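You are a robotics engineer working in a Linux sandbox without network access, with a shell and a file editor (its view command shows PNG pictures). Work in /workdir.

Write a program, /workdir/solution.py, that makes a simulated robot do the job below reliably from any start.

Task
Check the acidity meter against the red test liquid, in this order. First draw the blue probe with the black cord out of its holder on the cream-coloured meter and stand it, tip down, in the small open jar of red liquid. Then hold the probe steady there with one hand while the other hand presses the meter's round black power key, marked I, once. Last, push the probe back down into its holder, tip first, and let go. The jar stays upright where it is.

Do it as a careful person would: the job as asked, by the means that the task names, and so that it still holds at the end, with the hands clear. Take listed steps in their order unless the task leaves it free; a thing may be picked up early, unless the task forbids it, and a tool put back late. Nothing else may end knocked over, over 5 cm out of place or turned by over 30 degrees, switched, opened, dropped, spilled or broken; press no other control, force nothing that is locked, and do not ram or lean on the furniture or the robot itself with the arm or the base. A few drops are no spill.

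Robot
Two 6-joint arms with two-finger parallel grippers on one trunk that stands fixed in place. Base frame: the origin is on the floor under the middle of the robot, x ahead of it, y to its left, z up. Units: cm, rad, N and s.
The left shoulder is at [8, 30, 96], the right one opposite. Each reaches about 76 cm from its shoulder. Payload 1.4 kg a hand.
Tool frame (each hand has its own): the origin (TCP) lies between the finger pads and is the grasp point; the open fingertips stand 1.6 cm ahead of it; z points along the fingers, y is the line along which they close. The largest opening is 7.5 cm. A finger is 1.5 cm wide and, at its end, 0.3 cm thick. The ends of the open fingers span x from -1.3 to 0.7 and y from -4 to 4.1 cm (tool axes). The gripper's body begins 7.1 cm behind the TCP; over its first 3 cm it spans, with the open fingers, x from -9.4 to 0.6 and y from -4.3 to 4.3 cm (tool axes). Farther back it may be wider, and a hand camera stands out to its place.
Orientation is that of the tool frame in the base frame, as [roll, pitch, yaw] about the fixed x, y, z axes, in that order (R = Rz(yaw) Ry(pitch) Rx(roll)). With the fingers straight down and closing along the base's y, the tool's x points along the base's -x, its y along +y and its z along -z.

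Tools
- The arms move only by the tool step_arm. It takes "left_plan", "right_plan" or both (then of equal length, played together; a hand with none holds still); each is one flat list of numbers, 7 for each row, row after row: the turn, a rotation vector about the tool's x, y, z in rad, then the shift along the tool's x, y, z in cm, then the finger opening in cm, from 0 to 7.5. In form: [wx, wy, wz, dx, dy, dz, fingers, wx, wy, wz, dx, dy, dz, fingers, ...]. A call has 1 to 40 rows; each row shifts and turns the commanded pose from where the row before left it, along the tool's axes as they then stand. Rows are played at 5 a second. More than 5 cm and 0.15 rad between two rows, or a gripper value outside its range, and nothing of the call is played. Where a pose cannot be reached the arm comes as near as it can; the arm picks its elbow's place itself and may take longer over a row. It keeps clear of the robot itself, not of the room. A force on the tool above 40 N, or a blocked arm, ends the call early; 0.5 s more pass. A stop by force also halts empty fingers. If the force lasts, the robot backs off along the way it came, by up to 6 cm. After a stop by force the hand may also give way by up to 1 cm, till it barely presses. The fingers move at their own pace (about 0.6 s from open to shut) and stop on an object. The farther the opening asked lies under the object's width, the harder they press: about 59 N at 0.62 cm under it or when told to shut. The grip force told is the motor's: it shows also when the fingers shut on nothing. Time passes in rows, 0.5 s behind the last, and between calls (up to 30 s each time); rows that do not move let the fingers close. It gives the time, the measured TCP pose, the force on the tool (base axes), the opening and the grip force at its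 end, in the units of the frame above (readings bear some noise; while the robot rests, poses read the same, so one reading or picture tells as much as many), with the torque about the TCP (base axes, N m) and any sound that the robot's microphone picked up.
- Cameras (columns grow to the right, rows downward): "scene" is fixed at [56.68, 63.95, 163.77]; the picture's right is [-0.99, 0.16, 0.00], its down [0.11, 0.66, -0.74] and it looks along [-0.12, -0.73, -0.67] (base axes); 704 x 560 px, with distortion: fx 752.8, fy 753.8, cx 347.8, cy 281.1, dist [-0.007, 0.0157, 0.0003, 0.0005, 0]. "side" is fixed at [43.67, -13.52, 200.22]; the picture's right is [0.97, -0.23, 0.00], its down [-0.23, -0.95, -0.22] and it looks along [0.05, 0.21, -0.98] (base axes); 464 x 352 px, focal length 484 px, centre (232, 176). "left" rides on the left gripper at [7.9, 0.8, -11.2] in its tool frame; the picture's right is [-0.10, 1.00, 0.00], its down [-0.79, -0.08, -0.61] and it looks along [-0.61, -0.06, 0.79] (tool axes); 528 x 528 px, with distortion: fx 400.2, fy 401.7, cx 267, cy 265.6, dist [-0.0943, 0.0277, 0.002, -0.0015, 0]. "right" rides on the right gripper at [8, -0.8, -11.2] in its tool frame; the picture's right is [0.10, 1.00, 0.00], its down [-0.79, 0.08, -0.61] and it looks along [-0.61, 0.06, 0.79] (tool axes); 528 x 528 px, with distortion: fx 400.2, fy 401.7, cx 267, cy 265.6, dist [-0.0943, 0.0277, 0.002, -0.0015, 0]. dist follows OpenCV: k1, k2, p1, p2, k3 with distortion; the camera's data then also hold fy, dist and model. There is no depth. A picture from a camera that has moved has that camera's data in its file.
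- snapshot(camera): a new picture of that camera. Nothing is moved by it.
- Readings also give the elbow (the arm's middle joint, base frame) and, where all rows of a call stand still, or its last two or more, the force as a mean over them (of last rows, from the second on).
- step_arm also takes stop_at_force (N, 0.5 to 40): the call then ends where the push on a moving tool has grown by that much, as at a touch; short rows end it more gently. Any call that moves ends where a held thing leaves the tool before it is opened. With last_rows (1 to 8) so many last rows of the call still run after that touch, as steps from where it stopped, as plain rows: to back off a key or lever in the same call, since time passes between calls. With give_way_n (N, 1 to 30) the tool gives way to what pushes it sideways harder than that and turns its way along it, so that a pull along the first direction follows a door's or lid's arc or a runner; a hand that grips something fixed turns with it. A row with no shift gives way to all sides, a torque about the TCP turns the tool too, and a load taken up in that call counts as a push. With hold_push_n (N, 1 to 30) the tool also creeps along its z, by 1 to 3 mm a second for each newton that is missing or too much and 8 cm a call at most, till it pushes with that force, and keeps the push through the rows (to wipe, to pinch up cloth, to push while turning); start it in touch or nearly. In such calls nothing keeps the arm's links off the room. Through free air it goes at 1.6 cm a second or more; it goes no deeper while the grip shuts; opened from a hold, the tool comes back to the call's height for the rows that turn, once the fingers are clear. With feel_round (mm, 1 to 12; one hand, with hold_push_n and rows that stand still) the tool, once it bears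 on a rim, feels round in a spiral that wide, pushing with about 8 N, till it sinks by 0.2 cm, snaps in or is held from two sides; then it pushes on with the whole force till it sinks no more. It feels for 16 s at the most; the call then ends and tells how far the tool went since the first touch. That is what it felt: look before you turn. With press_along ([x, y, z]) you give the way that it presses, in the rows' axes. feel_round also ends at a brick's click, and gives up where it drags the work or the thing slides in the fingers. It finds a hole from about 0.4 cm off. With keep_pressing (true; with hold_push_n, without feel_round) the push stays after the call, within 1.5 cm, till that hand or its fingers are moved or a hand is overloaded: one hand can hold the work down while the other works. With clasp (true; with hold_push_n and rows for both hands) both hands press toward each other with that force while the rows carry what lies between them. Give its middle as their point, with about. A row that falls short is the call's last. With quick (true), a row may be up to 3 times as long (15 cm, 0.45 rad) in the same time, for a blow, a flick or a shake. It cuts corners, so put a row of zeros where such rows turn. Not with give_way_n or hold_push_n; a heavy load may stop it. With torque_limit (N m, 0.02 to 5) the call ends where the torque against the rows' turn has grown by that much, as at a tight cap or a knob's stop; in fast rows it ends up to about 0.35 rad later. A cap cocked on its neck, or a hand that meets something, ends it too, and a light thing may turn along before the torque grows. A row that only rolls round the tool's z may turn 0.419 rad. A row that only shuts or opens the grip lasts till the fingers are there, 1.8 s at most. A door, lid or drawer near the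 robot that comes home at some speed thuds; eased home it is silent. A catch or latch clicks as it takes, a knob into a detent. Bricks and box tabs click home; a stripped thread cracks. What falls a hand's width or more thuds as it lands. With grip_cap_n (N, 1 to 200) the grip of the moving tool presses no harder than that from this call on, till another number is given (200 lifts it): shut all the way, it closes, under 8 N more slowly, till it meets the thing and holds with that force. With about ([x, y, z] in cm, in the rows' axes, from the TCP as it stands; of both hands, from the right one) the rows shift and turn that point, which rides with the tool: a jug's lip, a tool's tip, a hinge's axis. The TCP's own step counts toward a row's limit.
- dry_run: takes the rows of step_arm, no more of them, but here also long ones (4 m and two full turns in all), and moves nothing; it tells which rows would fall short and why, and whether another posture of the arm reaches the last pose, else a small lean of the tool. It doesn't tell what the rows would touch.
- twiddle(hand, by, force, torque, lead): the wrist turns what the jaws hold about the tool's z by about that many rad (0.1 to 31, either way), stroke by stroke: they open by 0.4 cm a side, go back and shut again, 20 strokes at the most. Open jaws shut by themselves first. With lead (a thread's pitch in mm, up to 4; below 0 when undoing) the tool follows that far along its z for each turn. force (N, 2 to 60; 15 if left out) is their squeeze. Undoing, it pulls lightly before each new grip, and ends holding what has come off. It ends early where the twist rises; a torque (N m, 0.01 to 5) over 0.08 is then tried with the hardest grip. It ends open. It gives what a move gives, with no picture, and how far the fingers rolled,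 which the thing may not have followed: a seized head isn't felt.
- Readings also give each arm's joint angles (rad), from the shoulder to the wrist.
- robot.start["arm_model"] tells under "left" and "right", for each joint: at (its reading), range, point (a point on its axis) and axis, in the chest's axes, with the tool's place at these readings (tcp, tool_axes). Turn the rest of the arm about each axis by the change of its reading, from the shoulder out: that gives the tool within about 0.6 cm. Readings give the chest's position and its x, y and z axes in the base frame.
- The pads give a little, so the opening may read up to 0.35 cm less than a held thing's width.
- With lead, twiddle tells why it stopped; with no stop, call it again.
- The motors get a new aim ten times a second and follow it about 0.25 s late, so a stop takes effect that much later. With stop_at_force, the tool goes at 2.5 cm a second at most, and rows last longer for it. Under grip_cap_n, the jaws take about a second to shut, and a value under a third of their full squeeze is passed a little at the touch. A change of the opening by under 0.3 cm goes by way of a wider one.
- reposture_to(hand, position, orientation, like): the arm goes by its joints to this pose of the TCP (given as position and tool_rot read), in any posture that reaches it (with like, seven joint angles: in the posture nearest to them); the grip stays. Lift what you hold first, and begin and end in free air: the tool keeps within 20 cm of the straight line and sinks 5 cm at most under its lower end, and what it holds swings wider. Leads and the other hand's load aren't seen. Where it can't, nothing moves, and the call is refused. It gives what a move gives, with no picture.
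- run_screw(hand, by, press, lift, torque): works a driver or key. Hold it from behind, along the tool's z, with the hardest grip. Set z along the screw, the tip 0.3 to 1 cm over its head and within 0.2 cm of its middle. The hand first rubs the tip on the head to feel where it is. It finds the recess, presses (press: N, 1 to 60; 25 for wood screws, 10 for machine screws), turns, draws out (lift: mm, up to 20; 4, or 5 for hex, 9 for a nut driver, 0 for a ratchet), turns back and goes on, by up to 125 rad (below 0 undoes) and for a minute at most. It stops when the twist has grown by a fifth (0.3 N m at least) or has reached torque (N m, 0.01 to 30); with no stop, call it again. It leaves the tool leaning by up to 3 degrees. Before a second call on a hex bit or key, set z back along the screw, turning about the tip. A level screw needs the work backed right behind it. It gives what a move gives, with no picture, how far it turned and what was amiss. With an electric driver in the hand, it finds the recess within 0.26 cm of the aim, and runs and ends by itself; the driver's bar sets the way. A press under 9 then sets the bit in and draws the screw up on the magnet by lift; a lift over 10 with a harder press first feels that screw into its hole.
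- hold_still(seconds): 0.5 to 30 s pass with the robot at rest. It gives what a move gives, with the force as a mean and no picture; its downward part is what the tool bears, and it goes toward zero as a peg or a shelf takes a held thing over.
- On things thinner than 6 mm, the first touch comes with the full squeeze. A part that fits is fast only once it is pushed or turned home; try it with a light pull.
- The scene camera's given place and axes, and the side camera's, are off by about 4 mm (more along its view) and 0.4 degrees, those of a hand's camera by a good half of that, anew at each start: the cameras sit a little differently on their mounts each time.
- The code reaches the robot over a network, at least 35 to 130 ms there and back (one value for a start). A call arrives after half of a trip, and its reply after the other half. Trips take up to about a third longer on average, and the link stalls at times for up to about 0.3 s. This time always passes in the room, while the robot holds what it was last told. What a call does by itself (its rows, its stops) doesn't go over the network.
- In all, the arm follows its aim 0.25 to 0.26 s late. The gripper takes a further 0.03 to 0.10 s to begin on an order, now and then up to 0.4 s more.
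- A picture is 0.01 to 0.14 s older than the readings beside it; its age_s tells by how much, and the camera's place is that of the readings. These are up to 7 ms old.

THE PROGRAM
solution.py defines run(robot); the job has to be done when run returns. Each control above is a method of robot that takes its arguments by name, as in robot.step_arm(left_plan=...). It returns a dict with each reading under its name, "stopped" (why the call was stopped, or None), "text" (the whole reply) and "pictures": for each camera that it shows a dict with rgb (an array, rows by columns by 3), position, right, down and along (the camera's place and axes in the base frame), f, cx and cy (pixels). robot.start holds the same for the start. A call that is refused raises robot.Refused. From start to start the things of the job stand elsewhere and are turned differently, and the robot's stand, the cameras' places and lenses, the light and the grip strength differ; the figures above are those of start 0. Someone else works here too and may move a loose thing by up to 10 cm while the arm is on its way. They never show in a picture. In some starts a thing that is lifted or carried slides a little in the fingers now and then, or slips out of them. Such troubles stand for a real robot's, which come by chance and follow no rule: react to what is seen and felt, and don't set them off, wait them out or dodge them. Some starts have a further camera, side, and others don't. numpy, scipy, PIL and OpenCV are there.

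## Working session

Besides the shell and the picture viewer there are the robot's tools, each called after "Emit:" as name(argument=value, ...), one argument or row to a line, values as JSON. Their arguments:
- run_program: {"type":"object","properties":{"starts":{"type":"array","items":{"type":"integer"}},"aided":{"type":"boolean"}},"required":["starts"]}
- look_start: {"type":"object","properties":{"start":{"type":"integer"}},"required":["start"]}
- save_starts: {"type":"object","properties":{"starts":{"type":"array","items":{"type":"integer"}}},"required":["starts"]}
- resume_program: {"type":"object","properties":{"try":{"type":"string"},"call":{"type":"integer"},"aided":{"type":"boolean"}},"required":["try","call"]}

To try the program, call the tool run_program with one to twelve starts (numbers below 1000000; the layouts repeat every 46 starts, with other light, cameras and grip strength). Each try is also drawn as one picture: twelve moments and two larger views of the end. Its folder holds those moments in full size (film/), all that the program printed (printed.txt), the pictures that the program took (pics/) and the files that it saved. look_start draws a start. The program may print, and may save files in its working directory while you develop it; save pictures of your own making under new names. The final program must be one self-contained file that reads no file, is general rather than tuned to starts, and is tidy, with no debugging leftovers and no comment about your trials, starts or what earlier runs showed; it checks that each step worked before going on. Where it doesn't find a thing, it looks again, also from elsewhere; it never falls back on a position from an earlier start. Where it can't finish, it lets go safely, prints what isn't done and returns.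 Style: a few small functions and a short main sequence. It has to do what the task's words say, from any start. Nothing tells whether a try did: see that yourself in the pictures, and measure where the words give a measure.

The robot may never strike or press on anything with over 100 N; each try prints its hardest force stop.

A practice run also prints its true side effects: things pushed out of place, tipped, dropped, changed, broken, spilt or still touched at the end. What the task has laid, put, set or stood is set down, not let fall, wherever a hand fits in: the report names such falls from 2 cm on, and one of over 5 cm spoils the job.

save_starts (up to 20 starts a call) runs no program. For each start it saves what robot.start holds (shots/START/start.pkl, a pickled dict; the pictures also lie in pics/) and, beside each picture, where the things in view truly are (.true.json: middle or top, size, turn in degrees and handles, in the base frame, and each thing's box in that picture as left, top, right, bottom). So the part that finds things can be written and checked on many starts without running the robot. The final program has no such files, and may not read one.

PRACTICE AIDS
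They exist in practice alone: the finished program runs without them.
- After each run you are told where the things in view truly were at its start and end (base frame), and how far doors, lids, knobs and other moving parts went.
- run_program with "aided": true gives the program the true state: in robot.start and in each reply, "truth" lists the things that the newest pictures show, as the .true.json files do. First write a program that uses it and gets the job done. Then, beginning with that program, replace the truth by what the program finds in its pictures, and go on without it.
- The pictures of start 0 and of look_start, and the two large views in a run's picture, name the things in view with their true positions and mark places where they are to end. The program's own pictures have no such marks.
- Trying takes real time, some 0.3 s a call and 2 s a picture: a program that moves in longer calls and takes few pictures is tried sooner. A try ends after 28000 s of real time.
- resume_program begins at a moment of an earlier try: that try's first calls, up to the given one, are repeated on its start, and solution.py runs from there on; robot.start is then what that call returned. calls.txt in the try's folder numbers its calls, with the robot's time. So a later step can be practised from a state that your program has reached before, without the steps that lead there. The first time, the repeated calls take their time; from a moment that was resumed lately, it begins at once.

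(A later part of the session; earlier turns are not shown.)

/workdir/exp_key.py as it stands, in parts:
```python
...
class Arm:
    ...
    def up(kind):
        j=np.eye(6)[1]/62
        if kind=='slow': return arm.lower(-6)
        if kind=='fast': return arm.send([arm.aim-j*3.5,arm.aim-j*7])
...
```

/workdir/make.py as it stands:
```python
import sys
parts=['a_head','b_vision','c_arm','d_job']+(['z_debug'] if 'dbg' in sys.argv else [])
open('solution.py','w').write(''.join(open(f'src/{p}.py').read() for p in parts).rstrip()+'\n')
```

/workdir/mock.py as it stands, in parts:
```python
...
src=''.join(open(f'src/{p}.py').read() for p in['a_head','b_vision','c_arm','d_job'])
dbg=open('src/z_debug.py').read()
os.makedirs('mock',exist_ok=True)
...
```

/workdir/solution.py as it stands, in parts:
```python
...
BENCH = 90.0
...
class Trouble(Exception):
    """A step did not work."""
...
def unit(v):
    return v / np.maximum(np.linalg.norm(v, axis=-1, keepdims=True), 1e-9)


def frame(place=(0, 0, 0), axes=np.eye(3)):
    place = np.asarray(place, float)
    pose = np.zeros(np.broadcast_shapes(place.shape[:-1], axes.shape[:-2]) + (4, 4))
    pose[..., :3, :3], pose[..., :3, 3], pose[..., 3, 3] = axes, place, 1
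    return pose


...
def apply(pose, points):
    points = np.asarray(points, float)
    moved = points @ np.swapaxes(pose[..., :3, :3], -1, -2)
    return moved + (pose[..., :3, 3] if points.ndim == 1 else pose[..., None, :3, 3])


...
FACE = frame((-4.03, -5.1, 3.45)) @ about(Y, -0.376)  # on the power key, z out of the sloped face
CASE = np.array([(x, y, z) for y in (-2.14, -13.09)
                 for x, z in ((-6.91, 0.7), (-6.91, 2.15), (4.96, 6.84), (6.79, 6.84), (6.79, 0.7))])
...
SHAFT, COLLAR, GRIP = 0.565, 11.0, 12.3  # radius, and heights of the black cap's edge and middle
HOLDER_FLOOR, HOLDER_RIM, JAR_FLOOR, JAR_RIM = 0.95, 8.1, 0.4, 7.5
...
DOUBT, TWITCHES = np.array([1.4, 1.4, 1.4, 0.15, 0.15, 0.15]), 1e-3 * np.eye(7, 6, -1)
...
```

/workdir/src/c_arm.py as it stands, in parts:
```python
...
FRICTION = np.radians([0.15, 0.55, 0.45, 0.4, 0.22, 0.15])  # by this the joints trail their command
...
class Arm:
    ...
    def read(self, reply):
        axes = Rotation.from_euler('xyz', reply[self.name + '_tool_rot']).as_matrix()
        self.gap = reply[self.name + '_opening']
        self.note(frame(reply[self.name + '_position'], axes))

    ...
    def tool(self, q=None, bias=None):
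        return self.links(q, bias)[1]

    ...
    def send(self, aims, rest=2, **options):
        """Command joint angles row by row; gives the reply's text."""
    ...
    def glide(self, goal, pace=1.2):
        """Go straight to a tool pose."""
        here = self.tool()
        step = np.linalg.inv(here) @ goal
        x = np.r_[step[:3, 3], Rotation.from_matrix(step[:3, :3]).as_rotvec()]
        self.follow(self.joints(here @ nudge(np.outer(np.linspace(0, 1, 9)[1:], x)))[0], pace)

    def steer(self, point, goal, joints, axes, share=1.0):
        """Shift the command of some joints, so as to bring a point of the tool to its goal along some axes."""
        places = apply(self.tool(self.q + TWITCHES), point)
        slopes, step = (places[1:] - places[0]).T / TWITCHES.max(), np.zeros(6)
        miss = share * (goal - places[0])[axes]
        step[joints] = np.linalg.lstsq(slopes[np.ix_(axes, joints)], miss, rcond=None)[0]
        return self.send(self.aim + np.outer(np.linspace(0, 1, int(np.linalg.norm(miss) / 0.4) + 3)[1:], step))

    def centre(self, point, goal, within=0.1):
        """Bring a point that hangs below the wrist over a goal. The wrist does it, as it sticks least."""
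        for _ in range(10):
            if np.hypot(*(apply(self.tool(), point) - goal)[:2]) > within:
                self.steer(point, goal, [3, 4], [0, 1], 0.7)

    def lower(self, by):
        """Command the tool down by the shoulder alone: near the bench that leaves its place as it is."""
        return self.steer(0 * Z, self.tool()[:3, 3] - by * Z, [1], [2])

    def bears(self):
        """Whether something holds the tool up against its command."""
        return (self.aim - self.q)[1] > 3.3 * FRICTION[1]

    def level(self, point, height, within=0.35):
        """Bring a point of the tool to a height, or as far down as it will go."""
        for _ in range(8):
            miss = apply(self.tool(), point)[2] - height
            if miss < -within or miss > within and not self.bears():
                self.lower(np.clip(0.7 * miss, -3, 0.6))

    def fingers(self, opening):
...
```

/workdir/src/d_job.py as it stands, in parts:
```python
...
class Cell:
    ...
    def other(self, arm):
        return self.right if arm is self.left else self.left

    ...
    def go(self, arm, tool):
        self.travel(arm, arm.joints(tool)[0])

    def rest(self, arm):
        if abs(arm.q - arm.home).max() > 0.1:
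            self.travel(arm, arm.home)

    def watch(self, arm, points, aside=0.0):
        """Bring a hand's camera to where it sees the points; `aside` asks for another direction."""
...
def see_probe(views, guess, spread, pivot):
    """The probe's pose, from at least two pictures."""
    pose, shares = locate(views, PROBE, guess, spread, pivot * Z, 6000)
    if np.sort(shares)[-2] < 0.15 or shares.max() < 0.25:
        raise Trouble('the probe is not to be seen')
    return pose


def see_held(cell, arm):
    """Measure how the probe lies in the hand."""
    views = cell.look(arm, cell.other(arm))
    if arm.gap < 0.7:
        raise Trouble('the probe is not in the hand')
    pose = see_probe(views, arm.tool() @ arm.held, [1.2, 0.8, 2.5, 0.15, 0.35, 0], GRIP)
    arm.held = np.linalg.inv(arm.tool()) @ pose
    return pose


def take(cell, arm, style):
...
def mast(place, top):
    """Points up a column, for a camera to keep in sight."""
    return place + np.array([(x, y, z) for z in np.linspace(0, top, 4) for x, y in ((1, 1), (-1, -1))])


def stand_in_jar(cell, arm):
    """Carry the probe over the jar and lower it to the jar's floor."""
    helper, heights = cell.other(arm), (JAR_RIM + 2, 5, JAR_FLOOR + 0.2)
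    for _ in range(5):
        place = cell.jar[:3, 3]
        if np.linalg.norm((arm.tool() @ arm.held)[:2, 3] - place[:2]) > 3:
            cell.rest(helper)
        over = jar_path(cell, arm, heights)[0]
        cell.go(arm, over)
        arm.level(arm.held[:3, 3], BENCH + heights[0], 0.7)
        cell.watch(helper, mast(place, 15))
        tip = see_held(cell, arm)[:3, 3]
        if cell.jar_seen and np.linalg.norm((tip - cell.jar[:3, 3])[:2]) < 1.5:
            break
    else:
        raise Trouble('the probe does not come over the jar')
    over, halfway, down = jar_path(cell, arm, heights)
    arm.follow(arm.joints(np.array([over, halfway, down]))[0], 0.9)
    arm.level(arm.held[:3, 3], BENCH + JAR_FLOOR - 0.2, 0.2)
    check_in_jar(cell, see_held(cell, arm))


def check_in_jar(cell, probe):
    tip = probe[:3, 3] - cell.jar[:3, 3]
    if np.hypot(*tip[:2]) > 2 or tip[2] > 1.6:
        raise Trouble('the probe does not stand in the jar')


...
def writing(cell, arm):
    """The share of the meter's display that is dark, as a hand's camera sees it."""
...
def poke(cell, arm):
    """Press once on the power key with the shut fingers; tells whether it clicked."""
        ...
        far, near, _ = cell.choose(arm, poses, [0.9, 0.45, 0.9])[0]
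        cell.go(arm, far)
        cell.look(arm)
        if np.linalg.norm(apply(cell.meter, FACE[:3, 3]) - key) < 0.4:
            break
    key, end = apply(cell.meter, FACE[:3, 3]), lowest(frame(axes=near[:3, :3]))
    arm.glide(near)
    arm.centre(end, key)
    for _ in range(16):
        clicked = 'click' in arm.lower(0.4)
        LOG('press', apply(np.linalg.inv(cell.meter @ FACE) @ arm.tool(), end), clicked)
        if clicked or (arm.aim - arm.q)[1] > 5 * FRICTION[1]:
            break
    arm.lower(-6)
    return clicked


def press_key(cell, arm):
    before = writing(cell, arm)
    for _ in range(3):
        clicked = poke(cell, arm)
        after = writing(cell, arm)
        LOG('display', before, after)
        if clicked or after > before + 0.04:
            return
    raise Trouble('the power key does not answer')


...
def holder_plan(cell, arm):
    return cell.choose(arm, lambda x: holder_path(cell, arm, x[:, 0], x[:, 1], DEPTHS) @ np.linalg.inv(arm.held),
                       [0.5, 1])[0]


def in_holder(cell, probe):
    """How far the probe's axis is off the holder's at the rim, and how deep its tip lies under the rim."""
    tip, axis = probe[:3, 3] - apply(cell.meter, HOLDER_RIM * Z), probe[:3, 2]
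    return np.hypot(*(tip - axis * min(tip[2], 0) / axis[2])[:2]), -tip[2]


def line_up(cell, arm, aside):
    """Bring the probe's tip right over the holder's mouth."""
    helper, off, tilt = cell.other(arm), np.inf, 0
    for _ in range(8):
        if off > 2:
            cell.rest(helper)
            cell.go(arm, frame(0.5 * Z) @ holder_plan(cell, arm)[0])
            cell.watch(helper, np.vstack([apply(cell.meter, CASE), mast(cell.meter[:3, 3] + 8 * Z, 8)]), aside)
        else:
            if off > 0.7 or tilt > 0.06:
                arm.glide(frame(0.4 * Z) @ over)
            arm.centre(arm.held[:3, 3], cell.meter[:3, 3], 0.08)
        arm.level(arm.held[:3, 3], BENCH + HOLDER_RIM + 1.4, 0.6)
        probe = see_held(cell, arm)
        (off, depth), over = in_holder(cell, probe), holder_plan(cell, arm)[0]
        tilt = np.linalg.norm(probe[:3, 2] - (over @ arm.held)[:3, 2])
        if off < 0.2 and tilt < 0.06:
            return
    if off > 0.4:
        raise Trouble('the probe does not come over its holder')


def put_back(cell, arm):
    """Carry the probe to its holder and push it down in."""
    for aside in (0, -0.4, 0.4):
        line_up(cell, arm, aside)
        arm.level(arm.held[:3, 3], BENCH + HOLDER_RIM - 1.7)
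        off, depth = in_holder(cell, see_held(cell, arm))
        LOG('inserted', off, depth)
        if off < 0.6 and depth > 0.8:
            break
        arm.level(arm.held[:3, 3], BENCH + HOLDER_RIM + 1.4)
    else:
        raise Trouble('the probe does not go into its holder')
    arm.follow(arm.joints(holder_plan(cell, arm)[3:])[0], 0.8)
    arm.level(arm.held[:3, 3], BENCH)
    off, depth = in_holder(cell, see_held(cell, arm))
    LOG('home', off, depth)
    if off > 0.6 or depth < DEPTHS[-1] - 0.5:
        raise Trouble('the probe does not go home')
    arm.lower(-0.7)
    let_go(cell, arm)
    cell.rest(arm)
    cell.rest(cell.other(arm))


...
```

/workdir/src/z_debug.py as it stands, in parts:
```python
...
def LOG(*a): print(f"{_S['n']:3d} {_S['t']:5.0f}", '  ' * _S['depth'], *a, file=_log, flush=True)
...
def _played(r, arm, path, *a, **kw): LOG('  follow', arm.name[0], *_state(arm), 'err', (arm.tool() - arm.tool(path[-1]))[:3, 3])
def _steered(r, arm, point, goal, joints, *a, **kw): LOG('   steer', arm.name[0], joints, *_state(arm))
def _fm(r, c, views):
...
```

```bash
cd /workdir && cp -r src bak/src2 && python - <<'EOF'
import re
def sub(path, old, new):
    s = open(path).read()
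    assert s.count(old) == 1, (path, old, s.count(old))
    open(path, 'w').write(s.replace(old, new))

sub('src/c_arm.py', '''    def steer(self, point, goal, joints, axes, share=1.0):
        """Shift the command of some joints, so as to bring a point of the tool to its goal along some axes."""
        places = apply(self.tool(self.q + TWITCHES), point)
        slopes, step = (places[1:] - places[0]).T / TWITCHES.max(), np.zeros(6)
        miss = share * (goal - places[0])[axes]
        step[joints] = np.linalg.lstsq(slopes[np.ix_(axes, joints)], miss, rcond=None)[0]
        return self.send(self.aim + np.outer(np.linspace(0, 1, int(np.linalg.norm(miss) / 0.4) + 3)[1:], step))

    def centre(self, point, goal, within=0.1):
        """Bring a point that hangs below the wrist over a goal. The wrist does it, as it sticks least."""
        for _ in range(10):
            if np.hypot(*(apply(self.tool(), point) - goal)[:2]) > within:
                self.steer(point, goal, [3, 4], [0, 1], 0.7)

    def lower(self, by):
        """Command the tool down by the shoulder alone: near the bench that leaves its place as it is."""
        return self.steer(0 * Z, self.tool()[:3, 3] - by * Z, [1], [2])

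    def bears(self):
        """Whether something holds the tool up against its command."""
        return (self.aim - self.q)[1] > 3.3 * FRICTION[1]

    def level(self, point, height, within=0.35):
        """Bring a point of the tool to a height, or as far down as it will go."""
        for _ in range(8):
            miss = apply(self.tool(), point)[2] - height
            if miss < -within or miss > within and not self.bears():
                self.lower(np.clip(0.7 * miss, -3, 0.6))
''', '''    def steer(self, point, shift, joints, axes, rows=2):
        """Change the command of some joints, so as to shift a point of the tool along some axes."""
        places = apply(self.tool(self.q + TWITCHES), point)
        slopes, step = (places[1:] - places[0]).T / TWITCHES.max(), np.zeros(6)
        step[joints] = np.linalg.solve(slopes[np.ix_(axes, joints)], shift[axes])
        return self.send(self.aim + np.outer(np.arange(1, rows + 1) / rows, step))

    def centre(self, point, goal, within=0.1):
        """Bring a point that hangs below the wrist over a goal. The wrist does it, as it sticks least."""
        for _ in range(10):
            miss = goal - apply(self.tool(), point)
            if np.hypot(*miss[:2]) > within:
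                self.steer(point, 0.7 * miss, [3, 4], [0, 1], int(np.hypot(*miss[:2]) / 0.5) + 2)

    def lower(self, by, rows=None):
        """Command the tool down by the shoulder alone: near the bench that leaves its place as it is."""
        return self.steer(0 * Z, -by * Z, [1], [2], rows or int(abs(by) / 0.4) + 2)

    def strain(self):
        """By how many cm the shoulder's command lies under the tool: friction, and what holds the tool up."""
        return (self.aim - self.q)[1] * np.linalg.norm(self.tool()[:3, 3] - self.base)

    def level(self, point, height, within=0.35):
        """Bring a point of the tool to a height, or as far down as it will go."""
        for _ in range(10):
            miss = apply(self.tool(), point)[2] - height
            if miss < -within or miss > within and self.strain() < 1.8:
                slack = np.sign(miss) * max(0, 0.5 - np.sign(miss) * (self.strain() + 0.3))
                self.lower(np.clip(0.7 * miss, -3, 0.7) + slack)
''')

sub('src/d_job.py', '''    pose = see_probe(views, arm.tool() @ arm.held, [1.2, 0.8, 2.5, 0.15, 0.35, 0], GRIP)
    arm.held = np.linalg.inv(arm.tool()) @ pose
    return pose
''', '''    pose = see_probe(views, arm.tool() @ arm.held, [1.2, 0.8, 2.5, 0.15, 0.35, 0], GRIP)
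    if free:
        arm.held = np.linalg.inv(arm.tool()) @ pose
    return pose
''')
sub('src/d_job.py', 'def see_held(cell, arm):', 'def see_held(cell, arm, free=True):')
sub('src/d_job.py', 'check_in_jar(cell, see_held(cell, arm))', 'check_in_jar(cell, see_held(cell, arm, False))')
sub('src/d_job.py', '''    for _ in range(16):
        clicked = 'click' in arm.lower(0.4)
        LOG('press', apply(np.linalg.inv(cell.meter @ FACE) @ arm.tool(), end), clicked)
        if clicked or (arm.aim - arm.q)[1] > 5 * FRICTION[1]:
            break
    arm.lower(-6)
    return clicked


def press_key(cell, arm):
    before = writing(cell, arm)
    for _ in range(3):
        clicked = poke(cell, arm)
        after = writing(cell, arm)
        LOG('display', before, after)
        if clicked or after > before + 0.04:
            return
    raise Trouble('the power key does not answer')
''', '''    clicked = False
    while not clicked and arm.strain() < 3.2:
        height = apply(np.linalg.inv(cell.meter @ FACE) @ arm.tool(), end)[2]
        if height < -0.9:
            break
        clicked = 'click' in arm.lower(0.4 if height > 0.6 else 0.12)
        LOG('press', apply(np.linalg.inv(cell.meter @ FACE) @ arm.tool(), end), clicked, round(arm.strain(), 2))
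    arm.lower(-7, rows=2)
    return clicked


def press_key(cell, arm):
    before = writing(cell, arm)
    for _ in range(3):
        clicked = poke(cell, arm)
        after = writing(cell, arm)
        LOG('display', before, after)
        if after > before + 0.04:
            cell.robot.hold_still(seconds=10)
            return
    raise Trouble('the power key does not answer')
''')
sub('src/d_job.py', '''    helper, off, tilt = cell.other(arm), np.inf, 0
    for _ in range(8):
        if off > 2:
            cell.rest(helper)
            cell.go(arm, frame(0.5 * Z) @ holder_plan(cell, arm)[0])
            cell.watch(helper, np.vstack([apply(cell.meter, CASE), mast(cell.meter[:3, 3] + 8 * Z, 8)]), aside)
        else:
            if off > 0.7 or tilt > 0.06:
                arm.glide(frame(0.4 * Z) @ over)
            arm.centre(arm.held[:3, 3], cell.meter[:3, 3], 0.08)
        arm.level(arm.held[:3, 3], BENCH + HOLDER_RIM + 1.4, 0.6)
        probe = see_held(cell, arm)
        (off, depth), over = in_holder(cell, probe), holder_plan(cell, arm)[0]
        tilt = np.linalg.norm(probe[:3, 2] - (over @ arm.held)[:3, 2])
        if off < 0.2 and tilt < 0.06:
            return
    if off > 0.4:
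        raise Trouble('the probe does not come over its holder')
''', '''    helper, off, tilt = cell.other(arm), np.inf, 0
    for _ in range(8):
        if off > 2:
            cell.rest(helper)
            cell.go(arm, frame(1.5 * Z) @ holder_plan(cell, arm)[0])
            cell.watch(helper, np.vstack([apply(cell.meter, CASE), mast(cell.meter[:3, 3] + 8 * Z, 8)]), aside)
        elif off > 0.7 or tilt > 0.06:
            arm.glide(frame(1.5 * Z) @ over)
        else:
            arm.centre(arm.held[:3, 3], mouth, 0.08)
        arm.level(arm.held[:3, 3], BENCH + HOLDER_RIM + 1.0, 0.5)
        probe, over = see_held(cell, arm), holder_plan(cell, arm)[0]
        mouth = cell.meter[:3, 3] - 0.12 * unit(cell.meter[:3, 3] - arm.base)
        off, tilt = np.hypot(*(probe[:3, 3] - mouth)[:2]), np.linalg.norm(probe[:3, 2] - (over @ arm.held)[:3, 2])
        if off < 0.2 and tilt < 0.06:
            return arm.centre(arm.held[:3, 3], mouth, 0.12)
    if off > 0.4:
        raise Trouble('the probe does not come over its holder')
''')
sub('src/d_job.py', '''    arm.level(arm.held[:3, 3], BENCH)
    off, depth = in_holder(cell, see_held(cell, arm))''', '''    arm.level(arm.held[:3, 3], BENCH + HOLDER_FLOOR, 0.15)
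    off, depth = in_holder(cell, see_held(cell, arm, False))''')
sub('src/d_job.py', '''    arm.lower(-0.7)
''', '')
sub('src/z_debug.py', "def _steered(r, arm, point, goal, joints, *a, **kw)", "def _steered(r, arm, point, goal, joints, *a, **kw)")
EOF
python make.py dbg && python -c "import ast;ast.parse(open('solution.py').read())"
```

```text
(no output)
```

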